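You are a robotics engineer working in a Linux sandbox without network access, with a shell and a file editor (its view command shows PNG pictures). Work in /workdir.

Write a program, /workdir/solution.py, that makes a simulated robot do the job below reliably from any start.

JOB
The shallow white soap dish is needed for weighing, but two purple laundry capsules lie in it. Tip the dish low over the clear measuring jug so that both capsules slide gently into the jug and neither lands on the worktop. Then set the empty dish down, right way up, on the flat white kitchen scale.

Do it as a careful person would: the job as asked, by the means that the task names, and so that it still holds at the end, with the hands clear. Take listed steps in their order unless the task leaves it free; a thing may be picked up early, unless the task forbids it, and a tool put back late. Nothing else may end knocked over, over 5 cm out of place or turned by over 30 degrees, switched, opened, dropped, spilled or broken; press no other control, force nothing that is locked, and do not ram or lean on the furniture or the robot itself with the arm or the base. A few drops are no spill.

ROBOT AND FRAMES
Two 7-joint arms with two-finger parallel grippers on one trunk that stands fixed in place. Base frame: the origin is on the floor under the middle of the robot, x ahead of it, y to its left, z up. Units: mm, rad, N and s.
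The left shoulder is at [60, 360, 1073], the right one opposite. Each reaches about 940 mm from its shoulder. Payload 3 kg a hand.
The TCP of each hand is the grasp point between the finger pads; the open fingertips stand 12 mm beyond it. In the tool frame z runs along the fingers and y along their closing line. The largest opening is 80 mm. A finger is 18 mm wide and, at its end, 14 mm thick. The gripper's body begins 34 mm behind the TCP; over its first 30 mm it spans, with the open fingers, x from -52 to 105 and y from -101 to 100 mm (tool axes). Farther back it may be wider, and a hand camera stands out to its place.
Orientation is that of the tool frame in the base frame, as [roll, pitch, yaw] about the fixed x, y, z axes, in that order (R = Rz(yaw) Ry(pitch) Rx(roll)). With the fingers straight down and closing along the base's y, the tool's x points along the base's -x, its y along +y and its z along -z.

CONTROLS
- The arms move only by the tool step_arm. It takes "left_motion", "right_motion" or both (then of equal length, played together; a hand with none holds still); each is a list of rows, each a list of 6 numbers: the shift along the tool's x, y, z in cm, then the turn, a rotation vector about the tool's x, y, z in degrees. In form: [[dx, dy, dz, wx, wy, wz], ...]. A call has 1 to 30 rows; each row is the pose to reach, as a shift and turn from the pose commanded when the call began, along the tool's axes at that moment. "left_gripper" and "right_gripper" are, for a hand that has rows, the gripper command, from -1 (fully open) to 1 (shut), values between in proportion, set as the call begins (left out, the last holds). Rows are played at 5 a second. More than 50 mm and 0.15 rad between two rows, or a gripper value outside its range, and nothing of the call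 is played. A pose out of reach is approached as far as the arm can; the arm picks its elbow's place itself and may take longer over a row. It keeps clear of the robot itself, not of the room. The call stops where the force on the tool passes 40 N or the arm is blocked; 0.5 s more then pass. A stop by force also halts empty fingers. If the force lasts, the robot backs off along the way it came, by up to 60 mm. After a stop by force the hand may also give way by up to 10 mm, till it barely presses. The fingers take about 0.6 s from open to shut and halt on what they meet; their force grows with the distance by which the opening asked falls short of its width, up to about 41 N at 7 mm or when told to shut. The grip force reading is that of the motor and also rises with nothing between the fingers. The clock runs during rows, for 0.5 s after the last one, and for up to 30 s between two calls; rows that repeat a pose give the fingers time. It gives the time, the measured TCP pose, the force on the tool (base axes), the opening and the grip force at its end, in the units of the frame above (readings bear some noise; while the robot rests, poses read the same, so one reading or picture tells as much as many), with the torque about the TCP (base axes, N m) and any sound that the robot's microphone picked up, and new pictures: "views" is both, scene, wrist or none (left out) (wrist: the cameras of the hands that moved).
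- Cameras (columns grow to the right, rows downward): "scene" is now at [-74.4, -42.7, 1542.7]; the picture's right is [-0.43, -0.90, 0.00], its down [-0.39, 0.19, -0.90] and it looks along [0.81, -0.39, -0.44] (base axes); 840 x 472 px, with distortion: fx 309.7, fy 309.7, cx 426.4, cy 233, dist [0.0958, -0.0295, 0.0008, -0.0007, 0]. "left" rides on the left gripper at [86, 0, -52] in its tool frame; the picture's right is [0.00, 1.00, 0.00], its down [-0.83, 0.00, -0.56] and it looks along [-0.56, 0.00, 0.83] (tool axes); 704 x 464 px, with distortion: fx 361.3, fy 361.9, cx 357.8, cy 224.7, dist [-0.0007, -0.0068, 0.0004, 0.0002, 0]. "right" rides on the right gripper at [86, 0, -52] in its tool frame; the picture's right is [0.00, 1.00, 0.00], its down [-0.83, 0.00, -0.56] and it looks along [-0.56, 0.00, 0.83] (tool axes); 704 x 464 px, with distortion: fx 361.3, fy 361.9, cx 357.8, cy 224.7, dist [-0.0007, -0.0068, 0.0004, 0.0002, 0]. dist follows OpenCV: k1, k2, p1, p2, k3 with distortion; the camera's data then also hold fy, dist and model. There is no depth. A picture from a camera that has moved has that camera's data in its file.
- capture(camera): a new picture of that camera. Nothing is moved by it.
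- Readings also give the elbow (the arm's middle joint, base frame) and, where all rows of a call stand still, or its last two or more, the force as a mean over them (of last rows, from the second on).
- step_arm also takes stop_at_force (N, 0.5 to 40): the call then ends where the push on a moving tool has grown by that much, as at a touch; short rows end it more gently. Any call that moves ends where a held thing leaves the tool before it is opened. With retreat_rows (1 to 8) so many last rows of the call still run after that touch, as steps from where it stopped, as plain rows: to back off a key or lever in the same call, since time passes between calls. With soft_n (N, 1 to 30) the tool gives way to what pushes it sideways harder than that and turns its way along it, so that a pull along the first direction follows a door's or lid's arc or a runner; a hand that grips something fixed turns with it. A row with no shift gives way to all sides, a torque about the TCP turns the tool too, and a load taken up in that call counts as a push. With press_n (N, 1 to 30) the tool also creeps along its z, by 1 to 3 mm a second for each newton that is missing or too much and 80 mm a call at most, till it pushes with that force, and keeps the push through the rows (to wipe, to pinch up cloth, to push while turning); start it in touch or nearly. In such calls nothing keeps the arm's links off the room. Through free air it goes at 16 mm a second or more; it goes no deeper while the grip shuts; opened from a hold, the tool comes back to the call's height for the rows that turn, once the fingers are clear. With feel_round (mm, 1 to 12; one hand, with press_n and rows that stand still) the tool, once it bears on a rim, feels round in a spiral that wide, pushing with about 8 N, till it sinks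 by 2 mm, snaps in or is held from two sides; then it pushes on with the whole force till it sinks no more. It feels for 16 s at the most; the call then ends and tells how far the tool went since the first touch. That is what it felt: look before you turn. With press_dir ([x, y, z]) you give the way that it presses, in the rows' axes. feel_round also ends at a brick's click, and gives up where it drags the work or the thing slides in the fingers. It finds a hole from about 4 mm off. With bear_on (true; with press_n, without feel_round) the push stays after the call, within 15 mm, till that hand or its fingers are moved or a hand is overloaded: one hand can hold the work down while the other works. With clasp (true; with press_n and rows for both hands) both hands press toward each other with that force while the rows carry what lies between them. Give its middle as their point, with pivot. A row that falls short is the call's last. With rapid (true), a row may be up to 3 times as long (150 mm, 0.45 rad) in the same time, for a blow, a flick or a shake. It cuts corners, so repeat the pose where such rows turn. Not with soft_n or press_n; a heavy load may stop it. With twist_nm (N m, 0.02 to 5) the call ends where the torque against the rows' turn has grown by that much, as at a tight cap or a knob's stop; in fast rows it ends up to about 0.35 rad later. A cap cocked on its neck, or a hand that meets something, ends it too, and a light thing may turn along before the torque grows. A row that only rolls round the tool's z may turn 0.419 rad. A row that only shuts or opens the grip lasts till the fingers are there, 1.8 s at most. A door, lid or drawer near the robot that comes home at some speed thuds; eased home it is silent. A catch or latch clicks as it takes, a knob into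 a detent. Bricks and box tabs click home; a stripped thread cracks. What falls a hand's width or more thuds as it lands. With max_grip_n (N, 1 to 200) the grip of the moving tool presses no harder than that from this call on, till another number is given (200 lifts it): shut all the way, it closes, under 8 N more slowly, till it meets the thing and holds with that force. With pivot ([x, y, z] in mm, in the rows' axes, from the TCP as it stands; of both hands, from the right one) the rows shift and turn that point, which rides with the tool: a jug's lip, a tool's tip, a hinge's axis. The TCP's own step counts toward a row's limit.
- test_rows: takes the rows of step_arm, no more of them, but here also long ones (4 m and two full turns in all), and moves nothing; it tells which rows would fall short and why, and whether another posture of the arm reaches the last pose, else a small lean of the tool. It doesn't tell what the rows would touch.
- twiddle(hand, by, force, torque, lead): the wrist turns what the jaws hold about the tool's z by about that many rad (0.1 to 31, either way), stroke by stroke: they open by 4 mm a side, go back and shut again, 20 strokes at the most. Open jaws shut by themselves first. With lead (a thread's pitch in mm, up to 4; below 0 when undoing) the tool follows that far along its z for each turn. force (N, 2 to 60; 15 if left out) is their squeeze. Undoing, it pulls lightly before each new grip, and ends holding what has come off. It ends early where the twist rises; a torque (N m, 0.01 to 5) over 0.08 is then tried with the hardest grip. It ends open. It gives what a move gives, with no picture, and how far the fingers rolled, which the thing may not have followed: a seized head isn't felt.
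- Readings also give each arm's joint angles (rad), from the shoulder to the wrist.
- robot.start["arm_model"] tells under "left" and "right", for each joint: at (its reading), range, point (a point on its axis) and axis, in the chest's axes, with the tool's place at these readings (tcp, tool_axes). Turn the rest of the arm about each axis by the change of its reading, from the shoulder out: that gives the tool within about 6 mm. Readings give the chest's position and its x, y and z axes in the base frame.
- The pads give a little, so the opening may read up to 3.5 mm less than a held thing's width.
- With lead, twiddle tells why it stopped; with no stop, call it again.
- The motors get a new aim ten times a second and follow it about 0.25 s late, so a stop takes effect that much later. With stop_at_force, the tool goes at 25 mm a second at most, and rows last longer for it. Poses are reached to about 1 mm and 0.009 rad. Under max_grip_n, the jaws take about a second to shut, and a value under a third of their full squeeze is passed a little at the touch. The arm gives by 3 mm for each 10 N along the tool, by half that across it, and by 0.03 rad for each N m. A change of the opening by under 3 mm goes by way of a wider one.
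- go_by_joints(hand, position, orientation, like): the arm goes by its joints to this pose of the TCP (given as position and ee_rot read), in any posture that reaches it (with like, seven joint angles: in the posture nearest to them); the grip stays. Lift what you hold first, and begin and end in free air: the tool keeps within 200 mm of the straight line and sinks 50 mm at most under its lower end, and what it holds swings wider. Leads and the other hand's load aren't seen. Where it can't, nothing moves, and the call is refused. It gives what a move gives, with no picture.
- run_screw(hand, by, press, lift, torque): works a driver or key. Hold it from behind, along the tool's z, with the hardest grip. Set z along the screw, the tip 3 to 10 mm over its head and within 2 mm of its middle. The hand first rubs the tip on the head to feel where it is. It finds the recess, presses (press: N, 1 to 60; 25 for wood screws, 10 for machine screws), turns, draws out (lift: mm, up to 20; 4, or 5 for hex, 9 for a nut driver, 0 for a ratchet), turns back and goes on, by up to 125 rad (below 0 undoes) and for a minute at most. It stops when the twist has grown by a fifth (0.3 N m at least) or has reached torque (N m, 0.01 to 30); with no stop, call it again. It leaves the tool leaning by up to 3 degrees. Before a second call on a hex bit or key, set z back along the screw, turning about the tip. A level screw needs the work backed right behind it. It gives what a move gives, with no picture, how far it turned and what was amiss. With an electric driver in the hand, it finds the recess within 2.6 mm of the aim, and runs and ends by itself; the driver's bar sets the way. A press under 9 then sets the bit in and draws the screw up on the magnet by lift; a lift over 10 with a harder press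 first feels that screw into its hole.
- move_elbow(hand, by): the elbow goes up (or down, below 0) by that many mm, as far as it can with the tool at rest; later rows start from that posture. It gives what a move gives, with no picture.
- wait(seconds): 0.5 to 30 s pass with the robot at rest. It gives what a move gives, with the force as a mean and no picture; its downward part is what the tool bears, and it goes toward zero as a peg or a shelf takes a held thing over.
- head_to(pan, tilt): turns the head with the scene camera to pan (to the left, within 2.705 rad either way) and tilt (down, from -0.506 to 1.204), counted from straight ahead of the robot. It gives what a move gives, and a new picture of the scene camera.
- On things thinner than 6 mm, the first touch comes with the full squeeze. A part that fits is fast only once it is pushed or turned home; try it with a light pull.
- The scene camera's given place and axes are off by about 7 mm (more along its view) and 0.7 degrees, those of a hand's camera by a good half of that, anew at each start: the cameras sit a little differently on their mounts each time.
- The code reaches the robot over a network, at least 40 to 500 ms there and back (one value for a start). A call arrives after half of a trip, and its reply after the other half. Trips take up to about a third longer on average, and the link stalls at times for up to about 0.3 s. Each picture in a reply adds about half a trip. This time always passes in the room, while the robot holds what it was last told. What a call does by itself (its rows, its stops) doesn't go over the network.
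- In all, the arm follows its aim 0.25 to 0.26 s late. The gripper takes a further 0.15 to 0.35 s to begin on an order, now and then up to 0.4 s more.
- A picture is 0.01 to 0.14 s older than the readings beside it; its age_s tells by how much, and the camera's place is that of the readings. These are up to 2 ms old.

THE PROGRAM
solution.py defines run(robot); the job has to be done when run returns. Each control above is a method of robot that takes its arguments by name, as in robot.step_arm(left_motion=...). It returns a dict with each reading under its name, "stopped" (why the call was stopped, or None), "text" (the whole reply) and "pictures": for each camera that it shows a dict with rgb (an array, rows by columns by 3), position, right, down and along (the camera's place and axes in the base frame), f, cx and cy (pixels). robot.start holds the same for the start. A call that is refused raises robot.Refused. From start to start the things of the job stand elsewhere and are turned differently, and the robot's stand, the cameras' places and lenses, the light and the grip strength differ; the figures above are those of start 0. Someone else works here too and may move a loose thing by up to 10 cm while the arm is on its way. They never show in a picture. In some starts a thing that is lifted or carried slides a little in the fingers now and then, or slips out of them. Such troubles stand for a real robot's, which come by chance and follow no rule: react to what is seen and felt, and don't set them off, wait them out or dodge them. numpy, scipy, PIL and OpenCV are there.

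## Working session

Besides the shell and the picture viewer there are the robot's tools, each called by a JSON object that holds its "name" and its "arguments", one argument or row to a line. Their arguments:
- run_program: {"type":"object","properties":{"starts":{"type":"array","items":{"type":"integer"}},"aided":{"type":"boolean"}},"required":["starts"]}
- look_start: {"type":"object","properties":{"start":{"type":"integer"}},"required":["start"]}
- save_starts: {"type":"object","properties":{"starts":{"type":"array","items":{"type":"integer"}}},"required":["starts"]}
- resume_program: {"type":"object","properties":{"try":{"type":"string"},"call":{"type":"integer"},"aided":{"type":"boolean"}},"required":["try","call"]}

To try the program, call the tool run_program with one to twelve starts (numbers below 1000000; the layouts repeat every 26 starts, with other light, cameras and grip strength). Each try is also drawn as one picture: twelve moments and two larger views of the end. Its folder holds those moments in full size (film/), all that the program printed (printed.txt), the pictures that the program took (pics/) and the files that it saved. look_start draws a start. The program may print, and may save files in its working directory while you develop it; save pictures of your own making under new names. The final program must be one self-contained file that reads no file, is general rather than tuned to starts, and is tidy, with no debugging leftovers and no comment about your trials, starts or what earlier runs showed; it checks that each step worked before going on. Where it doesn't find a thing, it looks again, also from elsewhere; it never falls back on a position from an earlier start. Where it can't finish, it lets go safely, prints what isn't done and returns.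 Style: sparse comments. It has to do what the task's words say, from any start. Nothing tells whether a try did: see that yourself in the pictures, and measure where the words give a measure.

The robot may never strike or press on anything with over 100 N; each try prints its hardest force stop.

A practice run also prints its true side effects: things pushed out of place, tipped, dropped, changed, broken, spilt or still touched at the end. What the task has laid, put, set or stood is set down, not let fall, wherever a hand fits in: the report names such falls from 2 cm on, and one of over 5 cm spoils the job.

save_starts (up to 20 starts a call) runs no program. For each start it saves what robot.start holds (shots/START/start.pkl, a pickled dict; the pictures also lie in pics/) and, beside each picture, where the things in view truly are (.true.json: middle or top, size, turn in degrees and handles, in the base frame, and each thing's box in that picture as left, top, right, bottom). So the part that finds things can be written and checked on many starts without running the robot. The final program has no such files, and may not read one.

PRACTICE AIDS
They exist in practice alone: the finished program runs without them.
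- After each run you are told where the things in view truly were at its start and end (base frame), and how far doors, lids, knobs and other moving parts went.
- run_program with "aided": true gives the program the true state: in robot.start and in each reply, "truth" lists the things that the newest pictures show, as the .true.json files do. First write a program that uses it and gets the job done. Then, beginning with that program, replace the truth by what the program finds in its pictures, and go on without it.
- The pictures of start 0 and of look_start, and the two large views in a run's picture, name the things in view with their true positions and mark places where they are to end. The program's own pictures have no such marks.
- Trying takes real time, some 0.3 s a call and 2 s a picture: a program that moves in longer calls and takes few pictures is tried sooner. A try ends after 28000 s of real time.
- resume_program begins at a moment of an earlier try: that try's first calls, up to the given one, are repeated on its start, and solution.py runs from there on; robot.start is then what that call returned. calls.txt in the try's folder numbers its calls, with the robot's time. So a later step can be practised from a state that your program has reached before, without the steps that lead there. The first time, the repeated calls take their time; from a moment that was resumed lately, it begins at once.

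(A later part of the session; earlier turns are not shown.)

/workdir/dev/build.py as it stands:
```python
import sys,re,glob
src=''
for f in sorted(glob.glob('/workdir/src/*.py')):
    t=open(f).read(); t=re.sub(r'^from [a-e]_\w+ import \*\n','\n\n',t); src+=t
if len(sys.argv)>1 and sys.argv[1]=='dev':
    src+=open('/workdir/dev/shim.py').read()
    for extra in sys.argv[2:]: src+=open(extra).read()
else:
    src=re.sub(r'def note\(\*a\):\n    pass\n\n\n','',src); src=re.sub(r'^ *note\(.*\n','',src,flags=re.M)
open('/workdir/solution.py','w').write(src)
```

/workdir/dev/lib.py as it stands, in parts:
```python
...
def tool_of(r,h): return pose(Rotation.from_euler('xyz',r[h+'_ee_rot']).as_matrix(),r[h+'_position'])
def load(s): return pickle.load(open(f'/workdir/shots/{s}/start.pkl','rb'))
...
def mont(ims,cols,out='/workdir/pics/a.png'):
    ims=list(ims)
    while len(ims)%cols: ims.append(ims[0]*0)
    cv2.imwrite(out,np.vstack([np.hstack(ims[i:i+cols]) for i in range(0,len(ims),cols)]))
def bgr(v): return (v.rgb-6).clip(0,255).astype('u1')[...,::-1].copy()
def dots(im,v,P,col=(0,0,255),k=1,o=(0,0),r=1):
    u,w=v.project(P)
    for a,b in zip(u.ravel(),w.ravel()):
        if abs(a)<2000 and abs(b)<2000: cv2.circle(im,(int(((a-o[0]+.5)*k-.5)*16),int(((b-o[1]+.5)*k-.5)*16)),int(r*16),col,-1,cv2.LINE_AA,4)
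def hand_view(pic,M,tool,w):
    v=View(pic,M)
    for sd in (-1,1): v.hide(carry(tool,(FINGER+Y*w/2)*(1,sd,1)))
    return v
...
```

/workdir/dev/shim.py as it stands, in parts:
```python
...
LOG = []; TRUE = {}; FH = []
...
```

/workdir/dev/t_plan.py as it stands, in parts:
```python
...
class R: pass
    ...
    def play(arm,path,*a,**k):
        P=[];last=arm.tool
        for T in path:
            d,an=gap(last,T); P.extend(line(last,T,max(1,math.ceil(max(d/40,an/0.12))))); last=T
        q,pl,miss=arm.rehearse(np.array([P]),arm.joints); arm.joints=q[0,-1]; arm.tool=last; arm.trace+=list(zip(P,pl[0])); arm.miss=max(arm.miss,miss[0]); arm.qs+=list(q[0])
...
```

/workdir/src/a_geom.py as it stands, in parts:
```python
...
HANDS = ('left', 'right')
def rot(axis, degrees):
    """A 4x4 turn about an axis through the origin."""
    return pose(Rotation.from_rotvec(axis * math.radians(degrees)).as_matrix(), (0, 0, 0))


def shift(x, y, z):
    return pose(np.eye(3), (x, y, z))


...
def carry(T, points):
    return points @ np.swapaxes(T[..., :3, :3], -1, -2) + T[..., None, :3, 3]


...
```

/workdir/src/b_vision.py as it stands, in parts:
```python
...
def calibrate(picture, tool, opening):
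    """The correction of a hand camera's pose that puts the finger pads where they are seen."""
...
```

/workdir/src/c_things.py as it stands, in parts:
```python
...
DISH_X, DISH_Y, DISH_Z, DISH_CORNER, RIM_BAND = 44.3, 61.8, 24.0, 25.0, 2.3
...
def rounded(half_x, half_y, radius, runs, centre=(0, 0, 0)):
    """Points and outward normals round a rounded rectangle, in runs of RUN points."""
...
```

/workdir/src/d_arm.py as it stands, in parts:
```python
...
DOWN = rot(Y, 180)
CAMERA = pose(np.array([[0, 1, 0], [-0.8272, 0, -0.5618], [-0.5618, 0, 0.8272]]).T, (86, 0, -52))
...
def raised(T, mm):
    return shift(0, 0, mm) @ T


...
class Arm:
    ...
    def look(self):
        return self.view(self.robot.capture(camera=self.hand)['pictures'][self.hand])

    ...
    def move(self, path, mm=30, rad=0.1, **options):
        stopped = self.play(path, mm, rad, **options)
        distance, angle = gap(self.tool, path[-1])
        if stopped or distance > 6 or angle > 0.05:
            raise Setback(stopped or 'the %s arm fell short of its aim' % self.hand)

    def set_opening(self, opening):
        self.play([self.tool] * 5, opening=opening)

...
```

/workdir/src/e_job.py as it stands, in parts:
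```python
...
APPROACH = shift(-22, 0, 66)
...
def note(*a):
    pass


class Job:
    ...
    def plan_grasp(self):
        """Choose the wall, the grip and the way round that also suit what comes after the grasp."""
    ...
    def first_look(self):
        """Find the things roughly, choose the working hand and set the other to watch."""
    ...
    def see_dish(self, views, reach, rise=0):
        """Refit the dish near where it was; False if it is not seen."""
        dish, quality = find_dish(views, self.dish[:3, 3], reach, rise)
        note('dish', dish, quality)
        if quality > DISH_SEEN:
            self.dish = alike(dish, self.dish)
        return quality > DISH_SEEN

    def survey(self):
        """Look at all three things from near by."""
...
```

{"name": "run_program", "arguments": {
  "starts": [0,2],
  "aided": true
}}

```text
start 0: the program ran to its end; ended at 29 s after 12 calls; force stops 0; side effects: none; picture: runs/010_start0/film.png
truly, at the start (base frame, mm): soap dish middle [701.0, -148.0, 922.0], turned 45.0 degrees; measuring jug middle [844.0, -313.0, 982.0], turned 38.0 degrees; laundry capsule middle [685.0, -163.0, 929.0], turned 45.0 degrees; laundry capsule middle [716.0, -132.0, 929.0], turned 45.0 degrees; kitchen scale pan top [897.0, -62.0, 928.0], turned -135.0 degrees
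truly, at the end (base frame, mm): soap dish middle [676.0, -117.0, 922.0], turned 51.0 degrees; measuring jug middle [844.0, -313.0, 982.0], turned 38.0 degrees; laundry capsule middle [658.0, -131.0, 929.0], turned 65.0 degrees; laundry capsule middle [689.0, -93.0, 929.0], turned 31.0 degrees; kitchen scale pan top [897.0, -62.0, 928.0], turned -135.0 degrees; kitchen scale tare button middle [785.0, -27.0, 929.0], slid to -0.0 (shut 0.0, open 2.0); kitchen scale middle [885.0, -49.0, 919.0], turned -135.0 degrees; top laundry counter drawer middle [864.0, -164.0, 780.0], slid to 0.0 (shut 0.0, open 475.0); sponge middle [991.0, -395.0, 926.0]
truly, parts that move: kitchen scale tare button slides from 0 (shut) to 2 (open) mm: -0 at the start, -0 to -0 on the way, -0 at the end; top laundry counter drawer slides from 0 (shut) to 475 (open) mm: 0 at the start, 0 to 0 on the way, 0 at the end; second laundry counter drawer slides from 0 (shut) to 475 (open) mm: 0 at the start, 0 to 0 on the way, 0 at the end
)], 20)
    ~~~~~~~~^^^^^^^^^^^^^^^^^^^^^^^^^^^^^^^^^^^^^^
  File "solution.py", line 460, in move
    raise Setback(stopped or 'the %s arm fell short of its aim' % self.hand)
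<run_path>.Setback: stopped in row 9 (right hand): the held thing left the tool; the commanded pose is now the measured one

start 2: the program ran to its end; ended at 61 s after 33 calls; force stops 0; side effects: soap dish was dropped, not set down; soap dish doesn't lie flat; picture: runs/010_start2/film.png
truly, at the start (base frame, mm): soap dish middle [535.0, 170.0, 922.0], turned 90.0 degrees; measuring jug middle [694.0, 144.0, 982.0], turned 93.0 degrees; laundry capsule middle [535.0, 148.0, 929.0], turned 90.0 degrees; laundry capsule middle [535.0, 192.0, 929.0], turned 90.0 degrees; kitchen scale pan top [613.0, 370.0, 928.0], turned -90.0 degrees; tap spout middle [800.0, -247.0, 1182.0], turned to 0.0 degrees (shut 0.0, open 60.0)
truly, at the end (base frame, mm): soap dish middle [663.0, 257.0, 933.0], turned 40.0 degrees; measuring jug middle [695.0, 142.0, 982.0], turned 93.0 degrees; laundry capsule middle [717.0, 127.0, 935.0], turned -29.0 degrees; laundry capsule middle [685.0, 147.0, 923.0], turned 33.0 degrees; kitchen scale pan top [613.0, 370.0, 928.0], turned -90.0 degrees; kitchen scale middle [595.0, 370.0, 919.0], turned -90.0 degrees; kitchen scale tare button middle [509.0, 315.0, 929.0], slid to -0.0 (shut 0.0, open 2.0); scrubbing brush middle [811.0, 433.0, 952.0], turned -100.0 degrees; top laundry counter drawer middle [577.0, 345.0, 780.0], slid to 0.0 (shut 0.0, open 475.0); sponge middle [916.0, 200.0, 927.0]
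truly, parts that move: tap spout turns from 0 (shut) to 60 (open) degrees: 0 at the start, 0 to 0 on the way, 0 at the end; kitchen scale tare button slides from 0 (shut) to 2 (open) mm: -0 at the start, -0 to -0 on the way, -0 at the end; top laundry counter drawer slides from 0 (shut) to 475 (open) mm: 0 at the start, 0 to 0 on the way, 0 at the end; second laundry counter drawer slides from 0 (shut) to 475 (open) mm: 0 at the start, 0 to 0 on the way, 0 at the end
^^^^^^^^^^^^^^^^^^^^^^^^^^^^^^^^^^^^^^^^^^^^^^^^^^^^^^^^^^
  File "solution.py", line 460, in move
    raise Setback(stopped or 'the %s arm fell short of its aim' % self.hand)
<run_path>.Setback: stopped in row 10 (left hand): the held thing left the tool; the commanded pose is now the measured one
```

```bash
cd /workdir; cut -c1-230 runs/010_start0/log.txt | grep -v '^  File\|^    [a-z~]\|^Trace' ; echo; cut -c1-230 runs/010_start2/log.txt | grep -v '^  File\|^    [a-z~]\|^Trace\|T #.* right'
```

```text
      T start soap[701 -148 922]/45/0 meas[844 -313 982]/38/0 laun[685 -163 929]/45/0 laun[716 -132 929]/45/0 kitc[897 -62 928]/-135/None
    #1 t4.8 left n8 p[369.3, 138.4, 1337.2] q[0.59, -0.8, 0.02, 2.26, 0.04, 1.18, -0.05] w79.7 F[-0.4, 0.6, 0.4]  
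first <709.2 -149.8 898.5|0.0 0.0 134.5> <905.9 -66.2 922.1|0.0 0.0 -46.0> [ 840.5 -328.4  901.6]
    #2 t8.8 right n17 p[660.6, -272.8, 1234.4] q[0.06, 0.19, 0.1, 1.39, -0.02, 1.6, 0.02] w80.1 F[0.3, -0.4, -0.5]  
      T #3 right soap[701 -148 922]/45/0 meas[844 -313 982]/38/0 laun[685 -163 929]/45/0 laun[716 -132 929]/45/0 kitc[897 -62 928]/-135/None
      T #4 left soap[701 -148 922]/45/0 meas[844 -313 982]/38/0 laun[685 -163 929]/45/0 laun[716 -132 929]/45/0 kitc[897 -62 928]/-135/None
dish <702.3 -149.2 908.5|0.0 0.0 134.7> 4.71
survey <903.6 -63.7 924.2|0.0 0.0 -45.9> 0.98 [ 834.4 -323.1  908.5] 0.51 [ 831.  -319.8  908.5] 0.40
grasp 14 [ -inf  -inf  -inf  -inf  -inf  -inf  -inf  -inf  -inf  -inf  -inf  -inf -1.94  -inf  4.42  -inf  4.06  -inf  -inf -3.05  -inf -2.5   -inf  3.63]
    #5 t17.3 right n25 p[661.0, -101.6, 1106.9] q[0.38, 0.51, 0.2, 1.26, -0.46, 1.67, -0.13] w12.2 F[0.2, 0.4, -0.2]  
      T #6 right soap[701 -148 922]/45/0 meas[844 -313 982]/38/0 laun[685 -163 929]/45/0 laun[716 -132 929]/45/0 kitc[897 -62 928]/-135/None
dish <701.4 -147.8 911.3|0.0 0.0 134.5> 4.47
    #7 t19.8 right n7 p[660.0, -97.7, 998.3] q[0.37, 0.57, 0.2, 1.44, -0.48, 1.46, -0.04] w12.2 F[0.0, -0.1, -0.6]  
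      T #8 right soap[701 -148 922]/45/0 meas[844 -313 982]/38/0 laun[685 -163 929]/45/0 laun[716 -132 929]/45/0 kitc[897 -62 928]/-135/None
dish <700.6 -147.4 911.2|0.0 0.0 134.6> 3.39
    #9 t21.3 right n2 p[660.0, -97.7, 998.6] q[0.37, 0.57, 0.2, 1.44, -0.48, 1.46, -0.04] w12.2 F[0.7, -0.5, 0.6]  
    #10 t24.9 right n8 p[674.1, -112.7, 932.6] q[0.35, 0.65, 0.18, 1.47, -0.5, 1.34, -0.02] w12.2 F[0.5, 0.6, -0.4]  
    #11 t26.9 right n6 p[674.2, -112.6, 932.9] q[0.35, 0.65, 0.18, 1.47, -0.5, 1.34, -0.02] w3.7 F[0.6, -0.8, 0.4]  
    #12 t29.2 right n10 p[675.3, -114.1, 1076.5] q[0.37, 0.55, 0.18, 1.28, -0.46, 1.61, -0.14] w0.0 F[-0.7, -1.1, 0.8] stopped in row 9 (right hand): the held thing left the tool; the commanded pose is now the measured one 
         ~~~~^^^^^^^^^^^^
<run_path>.Setback: stopped in row 9 (right hand): the held thing left the tool; the commanded pose is now the measured one

      T start soap[535 170 922]/90/0 meas[694 144 982]/93/0 laun[535 148 929]/90/0 laun[535 192 929]/90/0 kitc[613 370 928]/-90/None
    #1 t4.7 right n8 p[356.3, -124.4, 1332.3] q[0.68, -0.74, -0.03, 2.18, 0.05, 1.32, -0.17] w79.9 F[-0.2, -0.4, 0.5]  
first <532.4 170.1 907.3|0.0 0.0 0.1> <612.3 371.7 924.9|0.0 0.0 -0.9> [692.5 132.4 908.8]
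    #2 t8.7 left n17 p[556.4, 173.7, 1259.6] q[0.24, 0.08, 0.13, 1.45, -0.01, 1.83, 0.01] w80.1 F[0.6, 0.1, -0.6]  
      T #3 left soap[535 170 922]/90/0 meas[694 144 982]/93/0 laun[535 148 929]/90/0 laun[535 192 929]/90/0 kitc[613 370 928]/-90/None
dish <532.7 171.1 908.6|0.0 0.0 -179.6> 4.34
survey <613.8 373.4 922.8|0.0 0.0 -0.0> 0.98 [696.  129.3 908.6] 0.61 [695.  126.5 908.6] 0.58
grasp 6 [4.29 -inf -inf -inf -inf -inf 4.34 -inf 4.26 -inf 3.86 -inf -inf -inf -inf -inf -inf -inf -inf -inf -inf -inf -inf -inf]
    #5 t17.2 left n25 p[468.1, 164.0, 1107.6] q[0.39, -0.41, 0.14, 2.46, -0.31, 0.93, -0.84] w12.6 F[0.4, 0.7, -0.7]  
      T #6 left soap[535 170 922]/90/0 meas[694 144 982]/93/0 laun[535 148 929]/90/0 laun[535 192 929]/90/0 kitc[613 370 928]/-90/None
dish <535.4 172.4 911.0|0.0 0.0 0.0> 4.03
    #7 t19.8 left n7 p[470.8, 167.7, 997.4] q[0.33, -0.25, 0.17, 2.61, -0.45, 0.64, -0.7] w12.6 F[-0.7, -0.2, 0.2]  
      T #8 left soap[535 170 922]/90/0 meas[694 144 982]/93/0 laun[535 148 929]/90/0 laun[535 192 929]/90/0 kitc[613 370 928]/-90/None
dish <535.3 172.2 911.1|0.0 0.0 -0.1> 3.02
    #9 t21.3 left n2 p[471.4, 166.4, 998.5] q[0.33, -0.25, 0.17, 2.6, -0.45, 0.65, -0.71] w12.6 F[-0.5, 0.4, -0.4]  
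    #10 t24.9 left n8 p[491.7, 166.7, 933.3] q[0.27, -0.04, 0.18, 2.57, -0.64, 0.49, -0.54] w12.6 F[-1.2, -0.7, 0.3]  
    #11 t26.9 left n6 p[491.7, 166.6, 933.5] q[0.27, -0.04, 0.18, 2.57, -0.64, 0.49, -0.54] w3.6 F[0.7, -0.4, 0.4]  
    #12 t29.5 left n10 p[492.5, 166.3, 1110.6] q[0.35, -0.35, 0.14, 2.4, -0.32, 0.92, -0.87] w3.6 F[0.1, -0.8, -1.8]  
      T #13 left soap[535 170 1098]/90/1 meas[694 144 982]/93/0 laun[535 148 1105]/90/1 laun[536 192 1105]/90/1 kitc[613 370 928]/-90/None
held <537.1 171.0 1086.4|-0.0 0.3 0.1> 1.86 <-1.9 1.4 2.8|0.3 -0.1 0.1>
pour 0.99 270
    #14 t34.0 left n17 p[691.2, 244.6, 1112.0] q[0.42, 0.15, -0.32, 1.85, 0.42, 0.97, -3.21] w3.6 F[0.1, -0.1, -2.6]  
      T #15 left soap[695 201 1100]/0/1 meas[694 144 982]/93/0 laun[673 201 1107]/1/1 laun[718 202 1107]/1/1 kitc[613 370 928]/-90/None
held <696.5 199.3 1087.5|-0.1 -0.3 -90.3> 2.62 <0.7 0.2 1.0|-0.3 -0.4 0.3>
watch [694.1 125.4 908.6] 0.58
    #17 t36.9 left n8 p[691.2, 238.1, 1137.4] q[0.53, 0.17, -0.34, 1.73, -0.09, 1.09, -2.91] w3.6 F[0.1, -1.2, -2.6]  
      T #18 left soap[694 204 1109]/0/25 meas[694 144 982]/93/0 laun[676 190 1110]/-4/25 laun[717 200 1115]/1/25 kitc[613 370 928]/-90/None
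held <693.6 205.7 1093.7|0.8 22.7 -89.6> 2.28 <-4.3 0.6 2.7|-1.0 0.8 -0.7>
watch [695.1 126.2 908.6] 0.57
    #20 t39.9 left n8 p[694.1, 214.2, 1147.1] q[0.66, 0.31, -0.33, 1.55, -0.48, 1.35, -2.73] w3.6 F[-0.7, 0.7, -1.1]  
      T #21 left soap[697 196 1107]/0/50 meas[694 144 982]/93/0 laun[679 182 1102]/-3/50 laun[721 190 1110]/1/50 kitc[613 370 928]/-90/None
held <699.2 203.9 1096.4|0.6 48.3 -89.3> 2.12 <3.3 -1.4 -1.7|0.2 0.2 -0.3>
watch [690.1 123.3 908.6] 0.54
    #23 t45.1 left n20 p[691.6, 181.8, 1150.2] q[0.83, 0.48, -0.4, 1.39, -0.74, 1.59, -2.69] w3.4 F[-0.6, 0.3, -2.6]  ['heard: thud']
      T #25 left soap[694 185 1103]/1/74 meas[695 143 982]/93/0 laun[681 168 1086]/-8/92 laun[676 133 923]/15/180 kitc[613 370 928]/-90/None
held <695.7 198.0 1095.4|-5.7 70.2 -94.8> 1.60 <-0.2 -0.8 7.8|-1.9 -1.7 0.8>
purple 912.81
    #26 t49.2 left n9 p[689.3, 162.7, 1157.3] q[0.89, 0.55, -0.41, 1.35, -0.86, 1.68, -2.67] w3.4 F[0.6, 0.6, -1.2]  
      T #28 left soap[693 174 1111]/0/83 meas[695 143 982]/93/0 laun[681 160 1091]/-8/102 laun[676 133 923]/15/180 kitc[613 370 928]/-90/None
held <694.8 187.4 1107.5|-0.5 79.9 -90.5> 1.67 <-0.3 -1.1 -1.1|-0.3 0.1 0.2>
purple 933.42
    #29 t53.0 left n8 p[690.8, 150.4, 1154.7] q[0.92, 0.64, -0.43, 1.29, -0.94, 1.74, -2.7] w3.4 F[0.0, -0.6, -1.7]  ['heard: thud']
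      T #31 left soap[694 168 1110]/0/92 meas[695 142 982]/93/0 laun[717 127 935]/-29/150 laun[685 147 923]/33/180 kitc[613 370 928]/-90/None
held <695.2 182.1 1108.9|-27.0 88.0 -116.0> 1.44 <0.1 0.0 0.0|0.2 -1.1 0.3>
purple 0.00
    #32 t57.9 left n13 p[690.0, 245.0, 1121.4] q[0.44, 0.13, -0.32, 1.86, 0.33, 0.93, -3.14] w3.3 F[-0.2, 0.0, -1.3]  
place 1.90 0
    #33 t60.5 left n17 p[625.1, 311.0, 1120.9] q[0.39, -0.14, -0.3, 2.21, -0.08, 0.73, -2.1] w0.0 F[-0.3, -0.1, -0.2] stopped in row 10 (left hand): the held thing left the tool; the commanded pose is now the measured one ['heard:
         ~~~~^^^^^^^^^^^^
<run_path>.Setback: stopped in row 10 (left hand): the held thing left the tool; the commanded pose is now the measured one
```

View /workdir/runs/010_start2/film.png

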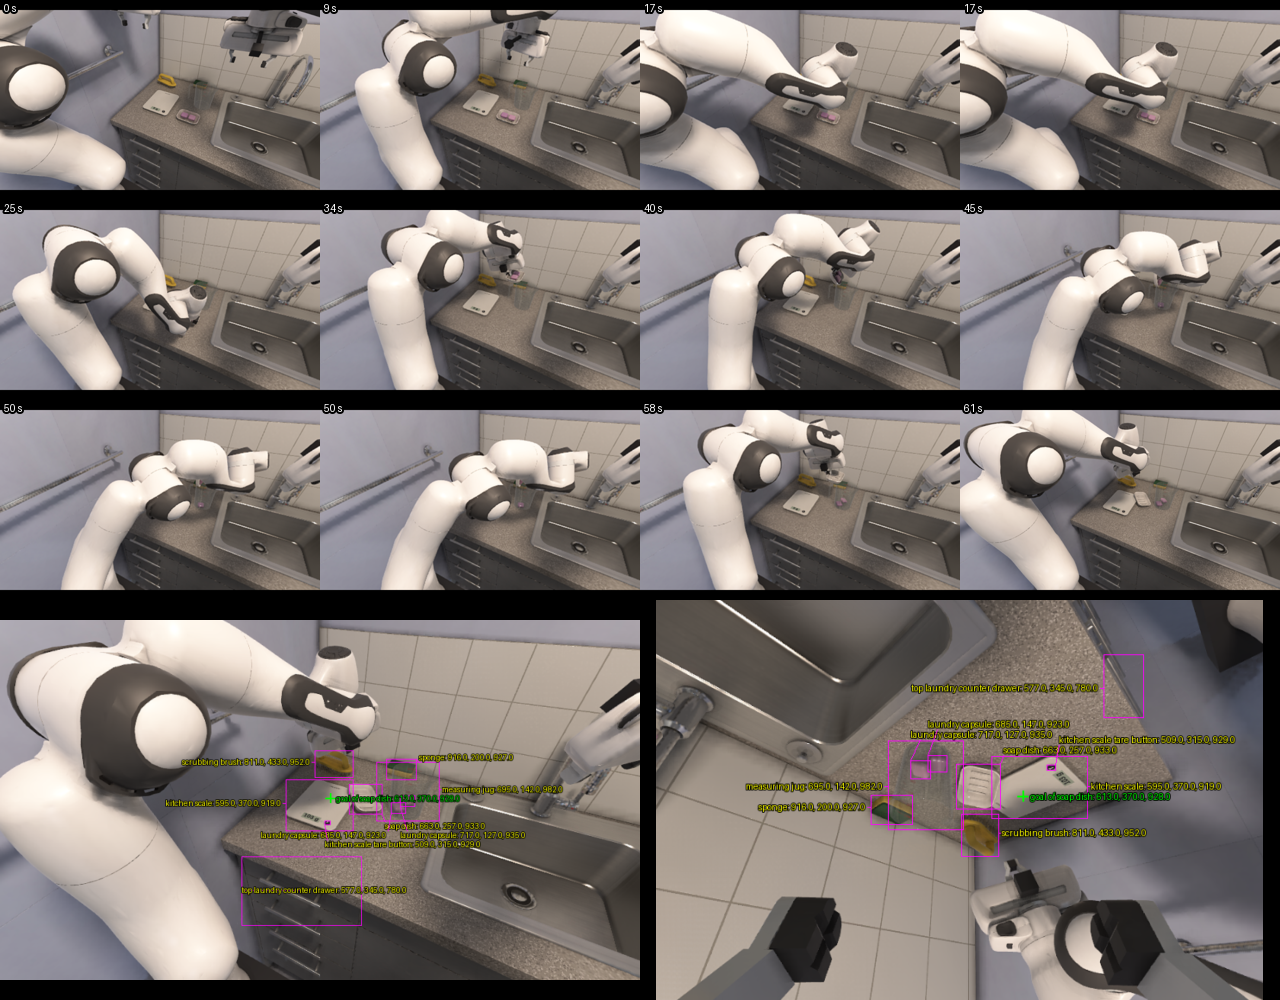

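```bash
cd /workdir; cat >> dev/lib.py <<'EOF'
def things(r):
    tr=r.get('truth') or []
    if isinstance(tr,dict): tr=tr['things']
    return {t['name']:t for t in tr}
def runlog(d): return pickle.load(open(f'/workdir/runs/{d}/log.pkl','rb'))
EOF
cat > dev/t_creep.py <<'EOF'
from lib import *
for d in sys.argv[1:]:
    print(d); last=None
    for e in runlog(d):
        if e[0]=='note': continue
        n,k,r=e
        if n=='step_arm': last=r; h='left' if 'left_motion' in k else 'right'
        if n=='capture' and k['camera']==h and 'soap dish' in things(r):
            D=things(r)['soap dish']; T=tool_of(last,h)
            print(last['t'],'centre in tool',carry(np.linalg.inv(T),np.array([D['centre']]))[0],'w',last[h+'_grip_width'],'f',last[h+'_grasp_force'],'tq',last[h+'_ft_torque'])
    print(r['text'][:900])
EOF
python3 dev/t_creep.py 010_start2; python3 dev/t_creep.py 010_start0 | head -8; python3 - <<'EOF'
import sys; sys.path.insert(0,'/workdir/dev')
from lib import *
L=[e for e in runlog('010_start0') if e[0]=='step_arm']; print(L[-2][2]['right_grasp_force'])
EOF
ls runs/010_start0/film runs/010_start2/pics | head -60 | tr '\n' ' '
```

```text
010_start2
8.7 centre in tool [-53.06 -10.46 333.95] w 80.1 f 0.1 tq [0.02, 0.02, -0.02]
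17.2 centre in tool [-28.63   6.13 195.2 ] w 12.6 f 0.1 tq [-0.01, 0.02, 0.02]
19.8 centre in tool [-13.6   37.76  90.56] w 12.6 f 0.1 tq [0.02, 0.0, -0.01]
29.5 centre in tool [-0.79 36.51 25.4 ] w 3.6 f 28.1 tq [0.01, 0.08, 0.03]
34.0 centre in tool [-0.84 37.58 25.43] w 3.6 f 28.2 tq [0.06, 0.04, -0.02]
36.9 centre in tool [-1.75 36.74 24.99] w 3.6 f 28.0 tq [0.12, 0.04, 0.0]
39.9 centre in tool [-1.25 36.31 25.06] w 3.6 f 28.3 tq [0.03, 0.01, -0.04]
45.1 centre in tool [-2.19 36.69 29.88] w 3.4 f 27.6 tq [-0.01, 0.02, -0.01]
49.2 centre in tool [-2.62 37.08 30.06] w 3.4 f 27.6 tq [-0.04, 0.01, -0.01]
53.0 centre in tool [-2.92 37.53 30.02] w 3.4 f 27.7 tq [-0.06, 0.03, 0.0]
t: 60.5
left_position: [625.1, 311.0, 1120.9]
left_ee_rot: [2.859, -0.199, 0.921]
left_force: [-0.3, -0.1, -0.2]
left_ft_torque: [0.0, -0.06, 0.02]
left_grip_width: 0.0
left_grasp_force: 19.6
left_joint angles: [0.394, -0.143, -0.297, 2.206, -0.084, 0.731, -2.101]
left_elbow: [98.1, 370.2, 1398.1]
right_position: [355.9, -123.9, 1332.2]
right_ee_rot: [3.14, 0.382, -2.316]
right_force: [-0.1, 0.9, -0.2]
right_ft_torque: [-0.07, -0.04, -0.03]
right_grip_width: 79.9
right_grasp_force: 0.1
right_joint angles: [0.681, -0.733, -0.026, 2.182, 0.049, 1.318, -0.171]
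right_elbow: [-54.4, -456.1, 1363.9]
left joints allow a turn about the tool's z of: [1.571, -4.189]
chest position: [-0.3, 0.1, 1073.0]
chest axes: [[1.0, 0.0002, 0.0004], [-0.0002, 1.0, -0.0002], [-0.0004, 0.0002, 1.0]]
head pan, tilt: [0.466, 0.658]
heard: thud
stopped in row 10 (left hand): the held thing left the tool; the comman
010_start0
8.8 centre in tool [-68.89 117.78 310.13] w 80.1 f 0.0 tq [0.03, 0.02, 0.01]
17.3 centre in tool [-62.28  -0.81 184.56] w 12.2 f 0.0 tq [0.0, -0.01, 0.01]
19.8 centre in tool [-26.02 -37.64  89.1 ] w 12.2 f 0.1 tq [-0.01, 0.02, 0.01]
t: 29.2
left_position: [369.9, 138.2, 1336.5]
left_ee_rot: [3.14, 0.494, 2.491]
left_force: [1.0, 0.0, -0.6]
41.3
runs/010_start0/film: 00_0s.png 01_0s.png 02_9s.png 03_9s.png 04_9s.png 05_17s.png 06_17s.png 07_25s.png 08_25s.png 09_25s.png 10_29s.png 11_29s.png  runs/010_start2/pics: 000_left.json 000_left.png 000_right.json 000_right.png 000_scene.json 000_scene.png 004_left.json 004_left.png 005_right.json 005_right.png 008_left.json 008_left.png 010_left.json 010_left.png 016_left.json 016_left.png 019_left.json 019_left.png 020_right.json 020_right.png 022_left.json 022_left.png 023_right.json 023_right.png 026_left.json 026_left.png 027_right.json 027_right.png 031_left.json 031_left.png 035_left.json 035_left.png 038_left.json 038_left.png 
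```

```bash
cd /workdir; cat > dev/x_depth.py <<'EOF'


def _run(robot):
    job = Job(robot); job.first_look(); job.survey(); arm = job.arm
    def T(r=None):
        r = r or LOG[-1][2]
        tr = r['truth']; tr = tr['things'] if isinstance(tr, dict) else tr
        return {t['name']: t for t in tr}
    arm.move(job.plan_grasp(), 45, 0.13, opening=12)
    job.see_dish([arm.look()], 110)
    side = -1 if (job.grip @ CAMERA)[1, 3] < 0 else 1
    arm.move([job.dish @ APPROACH @ job.grip], 20); job.see_dish([arm.look()], 110)
    for lean, roll, y in ((20, 18, 6), (0, 18, 0), (10, 12, 0), (10, 18, 0)):
        g = shift(-42.5, -y * side, 21.5) @ rot(Y, -roll) @ rot(X, side * lean) @ rot(Z, -90 * side) @ DOWN
        arm.play([job.dish @ shift(-7, 0, 21) @ g], 20, opening=12)
        arm.play([job.dish @ shift(3.2, 0, -10) @ g], 2, stop_at_force=3)
        r = robot.wait(seconds=0.5); note('touch', lean, roll, arm.tool[2, 3] - 910, r[arm.hand + '_force'], r[arm.hand + '_ft_torque'], T()['soap dish']['centre'])
        arm.play([raised(arm.tool, 1)] * 4, opening=5)
        arm.play([arm.tool @ shift(0, 0, 8)], 1, stop_at_force=3)
        r = robot.wait(seconds=0.5); note('touch5', lean, roll, arm.tool[2, 3] - 910, r[arm.hand + '_force'], r[arm.hand + '_ft_torque'], T()['soap dish']['centre'], arm.opening)
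        if (lean, roll) != (10, 18): arm.play([raised(arm.tool, 2)] * 4, opening=12); arm.play([job.dish @ shift(-7, 0, 21) @ g], 20)
    arm.set_opening(0)
    def tell():
        r = LOG[-1][2]; d = T(r).get('soap dish')
        if d: note('in', r['t'], carry(np.linalg.inv(arm.tool), np.array([d['centre']]))[0], d['yaw'], d['tilt'], arm.opening, r[arm.hand + '_grasp_force'])
    tell()
    base = raised(arm.tool, 100)
    if arm.play([base], 20): return
    tell()
    for k in range(24):
        if arm.play([shift(0, 0, 60 * (k % 2 == 0)) @ base], 10): return
        tell()
EOF
python3 dev/build.py dev dev/x_depth.py
```

```text
(no output)
```

{"name": "run_program", "arguments": {
  "starts": [2,3,107],
  "aided": true
}}

```text
start 2: the program ran to its end; ended at 127 s after 64 calls; force stops 0; side effects: soap dish is still touched; picture: runs/011_start2/film.png
truly, at the start (base frame, mm): soap dish middle [535.0, 170.0, 922.0], turned 90.0 degrees; measuring jug middle [694.0, 144.0, 982.0], turned 93.0 degrees; laundry capsule middle [535.0, 148.0, 929.0], turned 90.0 degrees; laundry capsule middle [535.0, 192.0, 929.0], turned 90.0 degrees; kitchen scale pan top [613.0, 370.0, 928.0], turned -90.0 degrees; tap spout middle [800.0, -247.0, 1182.0], turned to 0.0 degrees (shut 0.0, open 60.0)
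truly, at the end (base frame, mm): soap dish middle [535.0, 169.0, 1022.0], turned 90.0 degrees; measuring jug middle [694.0, 144.0, 982.0], turned 93.0 degrees; laundry capsule middle [539.0, 147.0, 1029.0], turned 85.0 degrees; laundry capsule middle [539.0, 193.0, 1030.0], turned 94.0 degrees; kitchen scale tare button middle [509.0, 315.0, 929.0], slid to -0.0 (shut 0.0, open 2.0); kitchen scale middle [595.0, 370.0, 919.0], turned -90.0 degrees; top laundry counter drawer middle [577.0, 345.0, 780.0], slid to 0.0 (shut 0.0, open 475.0); scrubbing brush middle [811.0, 433.0, 952.0], turned -100.0 degrees; sponge middle [916.0, 200.0, 927.0]; second laundry counter drawer middle [577.0, 345.0, 636.0], slid to 0.0 (shut 0.0, open 475.0)
truly, parts that move: tap spout turns from 0 (shut) to 60 (open) degrees: 0 at the start, 0 to 0 on the way, 0 at the end; kitchen scale tare button slides from 0 (shut) to 2 (open) mm: -0 at the start, -0 to -0 on the way, -0 at the end; top laundry counter drawer slides from 0 (shut) to 475 (open) mm: 0 at the start, 0 to 0 on the way, 0 at the end; second laundry counter drawer slides from 0 (shut) to 475 (open) mm: 0 at the start, 0 to 0 on the way, 0 at the end

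start 3: the program ran to its end; ended at 78 s after 40 calls; force stops 0; side effects: none; picture: runs/011_start3/film.png
truly, at the start (base frame, mm): soap dish middle [609.0, -156.0, 922.0], turned 45.0 degrees; measuring jug middle [725.0, -378.0, 982.0], turned 22.0 degrees; laundry capsule middle [593.0, -172.0, 929.0], turned 45.0 degrees; laundry capsule middle [624.0, -141.0, 929.0], turned 45.0 degrees; kitchen scale pan top [805.0, -70.0, 928.0], turned -135.0 degrees; tap spout middle [603.0, -741.0, 1182.0], turned to 0.0 degrees (shut 0.0, open 60.0)
truly, at the end (base frame, mm): soap dish middle [607.0, -152.0, 922.0], turned 47.0 degrees; measuring jug middle [725.0, -378.0, 982.0], turned 22.0 degrees; laundry capsule middle [602.0, -174.0, 929.0], turned 43.0 degrees; laundry capsule middle [628.0, -143.0, 929.0], turned 48.0 degrees; kitchen scale pan top [805.0, -70.0, 928.0], turned -135.0 degrees; kitchen scale tare button middle [693.0, -36.0, 929.0], slid to -0.0 (shut 0.0, open 2.0); kitchen scale middle [793.0, -57.0, 919.0], turned -135.0 degrees; top laundry counter drawer middle [864.0, -164.0, 780.0], slid to 0.0 (shut 0.0, open 475.0); sponge middle [899.0, -404.0, 926.0]
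truly, parts that move: tap spout turns from 0 (shut) to 60 (open) degrees: 0 at the start, 0 to 0 on the way, 0 at the end; kitchen scale tare button slides from 0 (shut) to 2 (open) mm: -0 at the start, -0 to -0 on the way, -0 at the end; top laundry counter drawer slides from 0 (shut) to 475 (open) mm: 0 at the start, 0 to 0 on the way, 0 at the end; second laundry counter drawer slides from 0 (shut) to 475 (open) mm: 0 at the start, 0 to 0 on the way, 0 at the end

start 107: the program ran to its end; ended at 132 s after 64 calls; force stops 0; side effects: soap dish is still touched; picture: runs/011_start107/film.png
truly, at the start (base frame, mm): soap dish middle [609.0, -156.0, 922.0], turned 45.0 degrees; measuring jug middle [725.0, -378.0, 982.0], turned 22.0 degrees; laundry capsule middle [593.0, -172.0, 929.0], turned 45.0 degrees; laundry capsule middle [624.0, -141.0, 929.0], turned 45.0 degrees; kitchen scale pan top [805.0, -70.0, 928.0], turned -135.0 degrees
truly, at the end (base frame, mm): soap dish middle [611.0, -156.0, 1022.0], turned 45.0 degrees; measuring jug middle [725.0, -378.0, 982.0], turned 22.0 degrees; laundry capsule middle [592.0, -169.0, 1029.0], turned 48.0 degrees; laundry capsule middle [624.0, -137.0, 1029.0], turned 40.0 degrees; kitchen scale pan top [805.0, -70.0, 928.0], turned -135.0 degrees; kitchen scale tare button middle [693.0, -36.0, 929.0], slid to -0.0 (shut 0.0, open 2.0); kitchen scale middle [793.0, -57.0, 919.0], turned -135.0 degrees; top laundry counter drawer middle [864.0, -164.0, 780.0], slid to 0.0 (shut 0.0, open 475.0); sponge middle [899.0, -404.0, 926.0]
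truly, parts that move: kitchen scale tare button slides from 0 (shut) to 2 (open) mm: -0 at the start, -0 to -0 on the way, -0 at the end; tap spout turns from 0 (shut) to 60 (open) degrees: 0 at the start, 0 to 0 on the way, 0 at the end; top laundry counter drawer slides from 0 (shut) to 475 (open) mm: 0 at the start, 0 to 0 on the way, 0 at the end; second laundry counter drawer slides from 0 (shut) to 475 (open) mm: 0 at the start, 0 to 0 on the way, 0 at the end
```

```bash
cd /workdir; for s in 2 3 107; do echo == $s; grep '^touch\|^in\|stopped in.*left the' runs/011_start$s/log.txt | cut -c1-150 | awk '/^in/{printf "%s | ", $0; if(++n%2==0)print ""; next}{print}'; done
```

```text
== 2
touch 20 18 20.10 [0.4, 0.0, 0.0] [-0.04, 0.02, -0.01] [535.0, 170.0, 922.0]
touch5 20 18 19.20 [-0.2, 0.2, 0.2] [-0.03, -0.01, 0.01] [536.0, 170.0, 922.0] 5.00
touch 0 18 18.00 [-0.3, 0.5, 0.6] [0.04, -0.04, -0.02] [536.0, 170.0, 922.0]
touch5 0 18 17.10 [-0.3, -0.2, -0.2] [0.01, -0.02, 0.02] [536.0, 170.0, 922.0] 5.80
touch 10 12 18.20 [0.2, 0.3, 0.9] [0.01, -0.04, 0.0] [536.0, 170.0, 922.0]
touch5 10 12 21.10 [0.7, 0.1, 0.7] [0.0, 0.02, 0.02] [536.0, 168.0, 922.0] 7.70
touch 10 18 19.20 [0.5, 0.4, -0.2] [0.01, -0.03, -0.01] [536.0, 168.0, 922.0]
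touch5 10 18 18.20 [-0.4, -0.1, 0.1] [0.01, 0.02, 0.0] [535.0, 168.0, 922.0] 4.10
in 74.30 [-7.3 36.9 17.8] 90.00 0 3.70 28.00 | in 76.30 [-7.6 37.1 17.8] 90.00 1 3.70 28.20 | 
in 78.30 [-7.9 36.5 18.2] 90.00 0 3.70 28.50 | in 80.40 [-7.5 36.9 17.7] 90.00 0 3.70 28.10 | 
in 82.60 [-7.8 36.6 18.3] 90.00 0 3.70 28.00 | in 84.60 [-7.8 37.1 18. ] 90.00 0 3.70 28.30 | 
in 86.60 [-7.2 36.6 18.4] 90.00 0 3.70 27.80 | in 88.80 [-7.6 37.5 18. ] 90.00 0 3.70 27.70 | 
in 90.80 [-7.2 36.9 17.6] 90.00 0 3.70 27.60 | in 92.80 [-8.  37.  18.6] 90.00 0 3.70 28.50 | 
in 95.10 [-7.2 36.6 18. ] 90.00 0 3.70 27.80 | in 97.30 [-8.2 36.4 18.1] 90.00 1 3.70 27.80 | 
in 99.50 [-7.9 36.5 18.3] 90.00 0 3.70 27.60 | in 101.80 [-7.9 36.8 17.7] 90.00 0 3.70 27.90 | 
in 104.00 [-7.9 36.9 18.5] 90.00 0 3.70 28.50 | in 106.20 [-7.4 36.8 18. ] 90.00 0 3.70 28.20 | 
in 108.40 [-7.7 36.9 18.1] 90.00 1 3.70 27.50 | in 110.40 [-7.8 37.  18.1] 90.00 0 3.70 28.60 | 
in 112.50 [-7.8 36.7 18. ] 90.00 0 3.70 28.00 | in 114.50 [-7.1 36.6 17.8] 90.00 0 3.70 28.10 | 
in 116.50 [-7.9 36.9 17.6] 90.00 0 3.70 27.60 | in 118.50 [-7.4 37.3 18.3] 90.00 0 3.70 27.80 | 
in 120.50 [-7.5 37.2 17.6] 90.00 0 3.70 27.80 | in 122.50 [-7.9 36.8 17.6] 90.00 0 3.70 27.90 | 
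in 124.70 [-7.7 36.8 18.4] 90.00 0 3.70 28.40 | in 126.70 [-8.2 36.6 18.5] 90.00 0 3.70 28.30 | 
== 3
touch 20 18 20.10 [0.3, 0.2, 0.1] [-0.02, -0.03, -0.01] [609.0, -156.0, 922.0]
touch5 20 18 18.90 [0.2, 0.5, 0.2] [0.03, 0.0, -0.03] [609.0, -156.0, 922.0] 4.80
touch 0 18 18.00 [0.6, -0.6, 0.2] [-0.01, 0.01, -0.01] [609.0, -156.0, 922.0]
touch5 0 18 17.00 [0.2, -0.6, -0.7] [0.01, 0.02, 0.04] [609.0, -156.0, 922.0] 5.60
touch 10 12 18.00 [-0.9, -0.1, 0.0] [-0.02, 0.02, 0.01] [609.0, -156.0, 922.0]
touch5 10 12 18.90 [0.3, 0.3, -0.6] [-0.03, -0.04, -0.01] [609.0, -156.0, 922.0] 5.80
touch 10 18 19.10 [-0.4, -0.2, 0.5] [0.01, 0.02, -0.01] [609.0, -156.0, 922.0]
touch5 10 18 18.20 [0.5, 0.1, 0.3] [0.0, -0.01, 0.04] [609.0, -156.0, 922.0] 5.40
in 75.80 [ -5.9 -36.9  18.2] 45.00 0 3.70 28.10 |     #40 t78.0 right n7 p[579.1, -128.1, 1027.8] q[0.24, 0.16, 0.29, 1.98, -0.44, 1.14, -0.01] w0.0 F[0.3, 0.2, 1.2] stopped in row 7 (right hand): the
== 107
touch 20 18 20.00 [0.5, -0.2, -0.2] [0.0, 0.0, 0.0] [609.0, -156.0, 922.0]
touch5 20 18 19.10 [-0.1, 0.1, -0.3] [-0.03, 0.01, 0.0] [609.0, -156.0, 922.0] 4.30
touch 0 18 18.20 [1.1, -0.1, 0.1] [-0.02, -0.04, 0.02] [609.0, -156.0, 922.0]
touch5 0 18 17.00 [0.6, -0.9, 0.6] [0.01, 0.01, 0.04] [608.0, -156.0, 922.0] 4.50
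touch 10 12 18.10 [0.3, 0.5, 0.4] [-0.02, -0.02, 0.03] [608.0, -156.0, 922.0]
touch5 10 12 18.90 [-1.1, -1.7, 5.5] [0.41, 0.3, 0.13] [610.0, -156.0, 922.0] 5.70
touch 10 18 19.20 [0.2, -0.6, 0.2] [-0.02, 0.05, -0.03] [610.0, -156.0, 922.0]
touch5 10 18 18.30 [1.3, 0.1, -0.4] [0.0, 0.0, 0.03] [610.0, -156.0, 922.0] 5.80
in 76.00 [-4.3 36.7 18.4] 45.00 0 4.00 26.20 | in 78.00 [-5.  37.4 18.8] 45.00 1 4.00 25.20 | 
in 80.20 [-4.6 37.2 18.4] 45.00 0 4.00 25.90 | in 82.50 [-4.5 36.9 18.3] 45.00 0 4.00 26.50 | 
in 84.80 [-5.  37.  18.1] 45.00 0 4.00 26.30 | in 86.80 [-4.8 37.  18.6] 45.00 0 4.00 25.70 | 
in 88.90 [-5.  36.7 18.6] 45.00 0 4.00 25.90 | in 91.00 [-5.4 37.1 18.5] 45.00 0 4.00 25.90 | 
in 93.10 [-4.5 37.1 18.3] 45.00 0 4.00 26.10 | in 95.40 [-5.2 36.5 18.7] 45.00 0 4.00 26.80 | 
in 97.80 [-4.7 36.5 18.5] 45.00 0 4.00 26.00 | in 100.10 [-4.6 37.2 19. ] 45.00 0 4.00 26.40 | 
in 102.40 [-4.5 37.4 19. ] 45.00 0 4.00 26.30 | in 104.60 [-4.9 37.2 19.3] 45.00 0 4.00 25.50 | 
in 106.90 [-4.6 36.6 18.4] 45.00 0 4.00 25.70 | in 109.20 [-4.8 37.2 18.3] 45.00 0 4.00 26.20 | 
in 111.30 [-4.6 36.9 19.1] 45.00 0 4.00 25.90 | in 113.40 [-5.4 36.8 18.7] 45.00 0 4.00 25.80 | 
in 115.70 [-4.8 36.7 18.5] 45.00 0 4.00 25.80 | in 118.00 [-4.9 37.4 18.5] 45.00 0 4.00 26.00 | 
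in 120.20 [-4.7 36.7 18.2] 45.00 0 4.00 26.00 | in 122.50 [-5.3 36.8 18.8] 45.00 0 4.00 25.90 | 
in 124.80 [-4.6 37.6 18.2] 45.00 0 4.00 26.00 | in 127.10 [-5.1 36.8 18.4] 45.00 0 4.00 26.20 | 
in 129.40 [-4.7 36.7 19.1] 45.00 0 4.00 26.20 | in 131.70 [-4.6 36.1 18.6] 45.00 0 4.00 25.80 | 
```

```bash
cd /workdir; cat >> dev/lib.py <<'EOF'
def replay(d):
    """yields (index, note args, latest views by camera, tools, truth)"""
    L=runlog(d); st=L[0][2]; M={h:calibrate(st['pictures'][h],tool_of(st,h),st[h+'_grip_width'])[0] for h in HANDS}
    last=st; V={}; tr={}
    for i,e in enumerate(L):
        if e[0]=='note': yield i,e[1],dict(V),last,dict(tr); continue
        n,k,r=e
        if 'left_position' in r: last=r
        if n=='capture' and k['camera'] in HANDS:
            h=k['camera']; V[h]=hand_view(r['pictures'][h],M[h],tool_of(last,h),last[h+'_grip_width']); V['last']=h
        tr.update(things(r))
def rimdots(im,v,T,col=(0,0,255)):
    dots(im,v,carry(T,rounded(DISH_X,DISH_Y,DISH_CORNER,20,DISH_Z*Z)[0]),col); dots(im,v,carry(T,rounded(DISH_X-RIM_BAND,DISH_Y-RIM_BAND,DISH_CORNER-RIM_BAND,20,DISH_Z*Z)[0]),(0,255,0))
EOF
cat > dev/t_held.py <<'EOF'
from lib import *
ims=[]
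for d in sys.argv[1:]:
  for i,a,V,last,tr in replay(d):
    if a[0]=='held':
        v=V[V['last']]; im=((bgr(v)/255)**0.7*255).astype('u1'); rimdots(im,v,a[1]); im[v.open==0]//=2; ims.append(im[:,:440])
mont(ims[:8],4)
EOF
python3 dev/t_held.py 010_start2
```

```text
(no output)
```

View /workdir/pics/a.png

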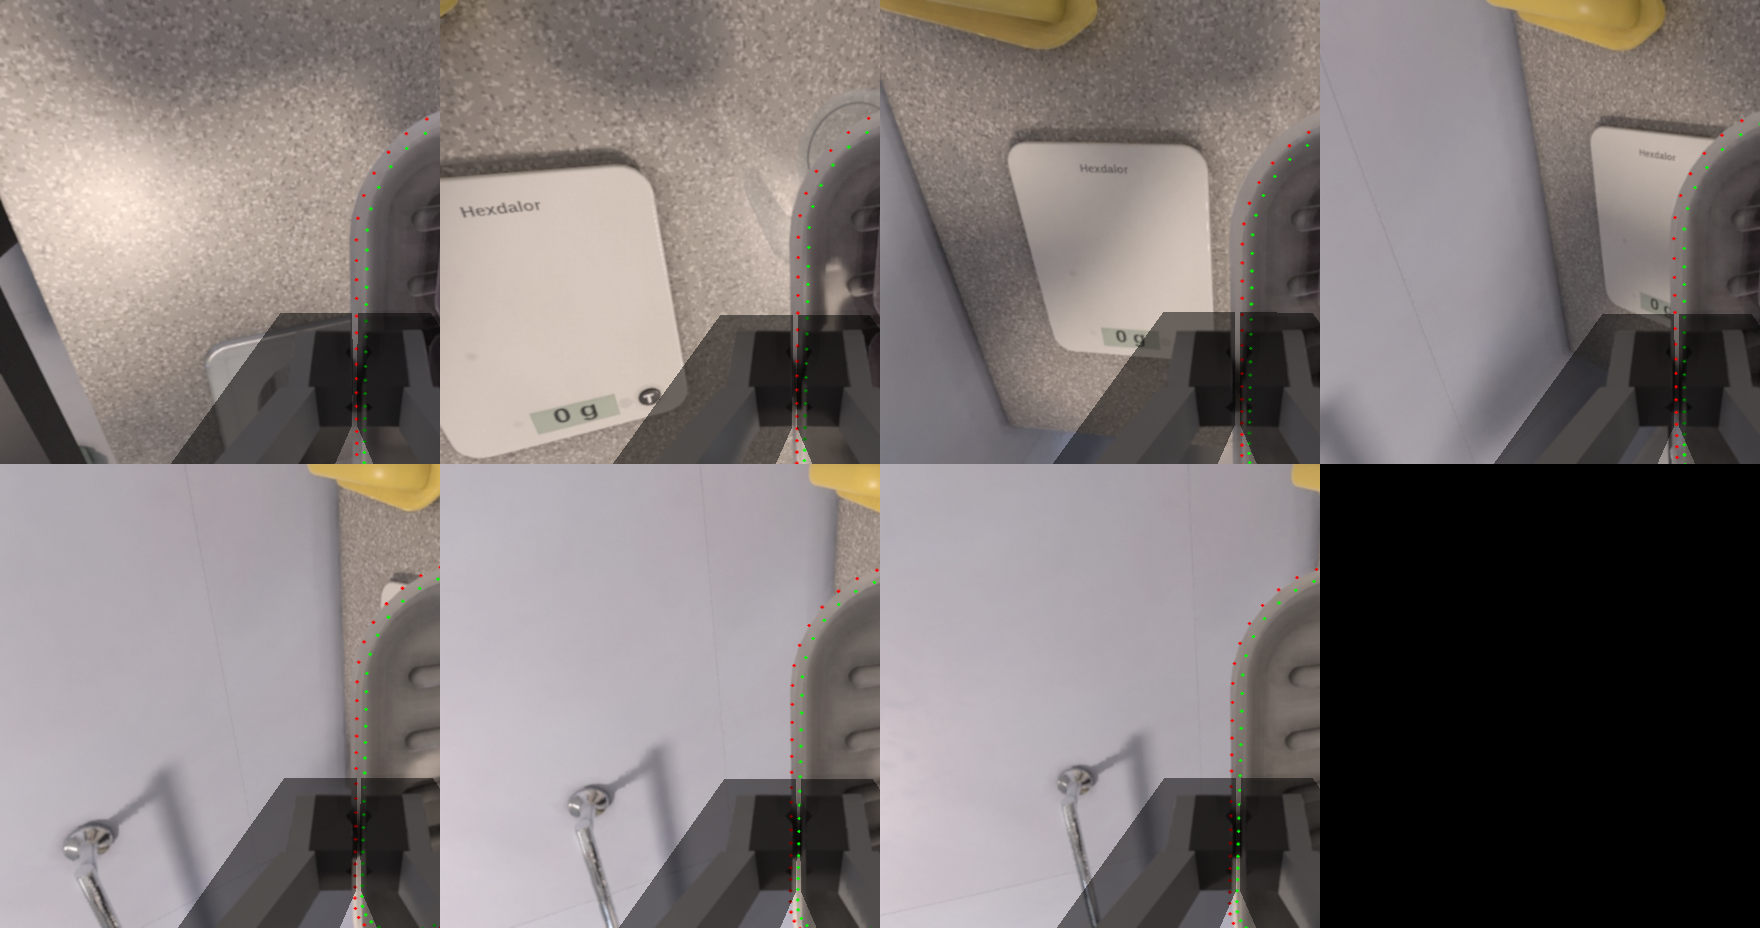

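```bash
cd /workdir; sed -i 's/ims.append(im\[:,:440\])/ims.append(cv2.resize(im[60:,330:] if carry(np.linalg.inv(v.pose),a[1][None,:3,3])[0,0]>0 else im[60:,:374],None,fx=1.6,fy=1.6,interpolation=cv2.INTER_CUBIC))/; s/mont(ims\[:8\],4)/mont(ims[:6],3)/' dev/t_held.py; python3 dev/t_held.py 010_start2
```

```text
(no output)
```

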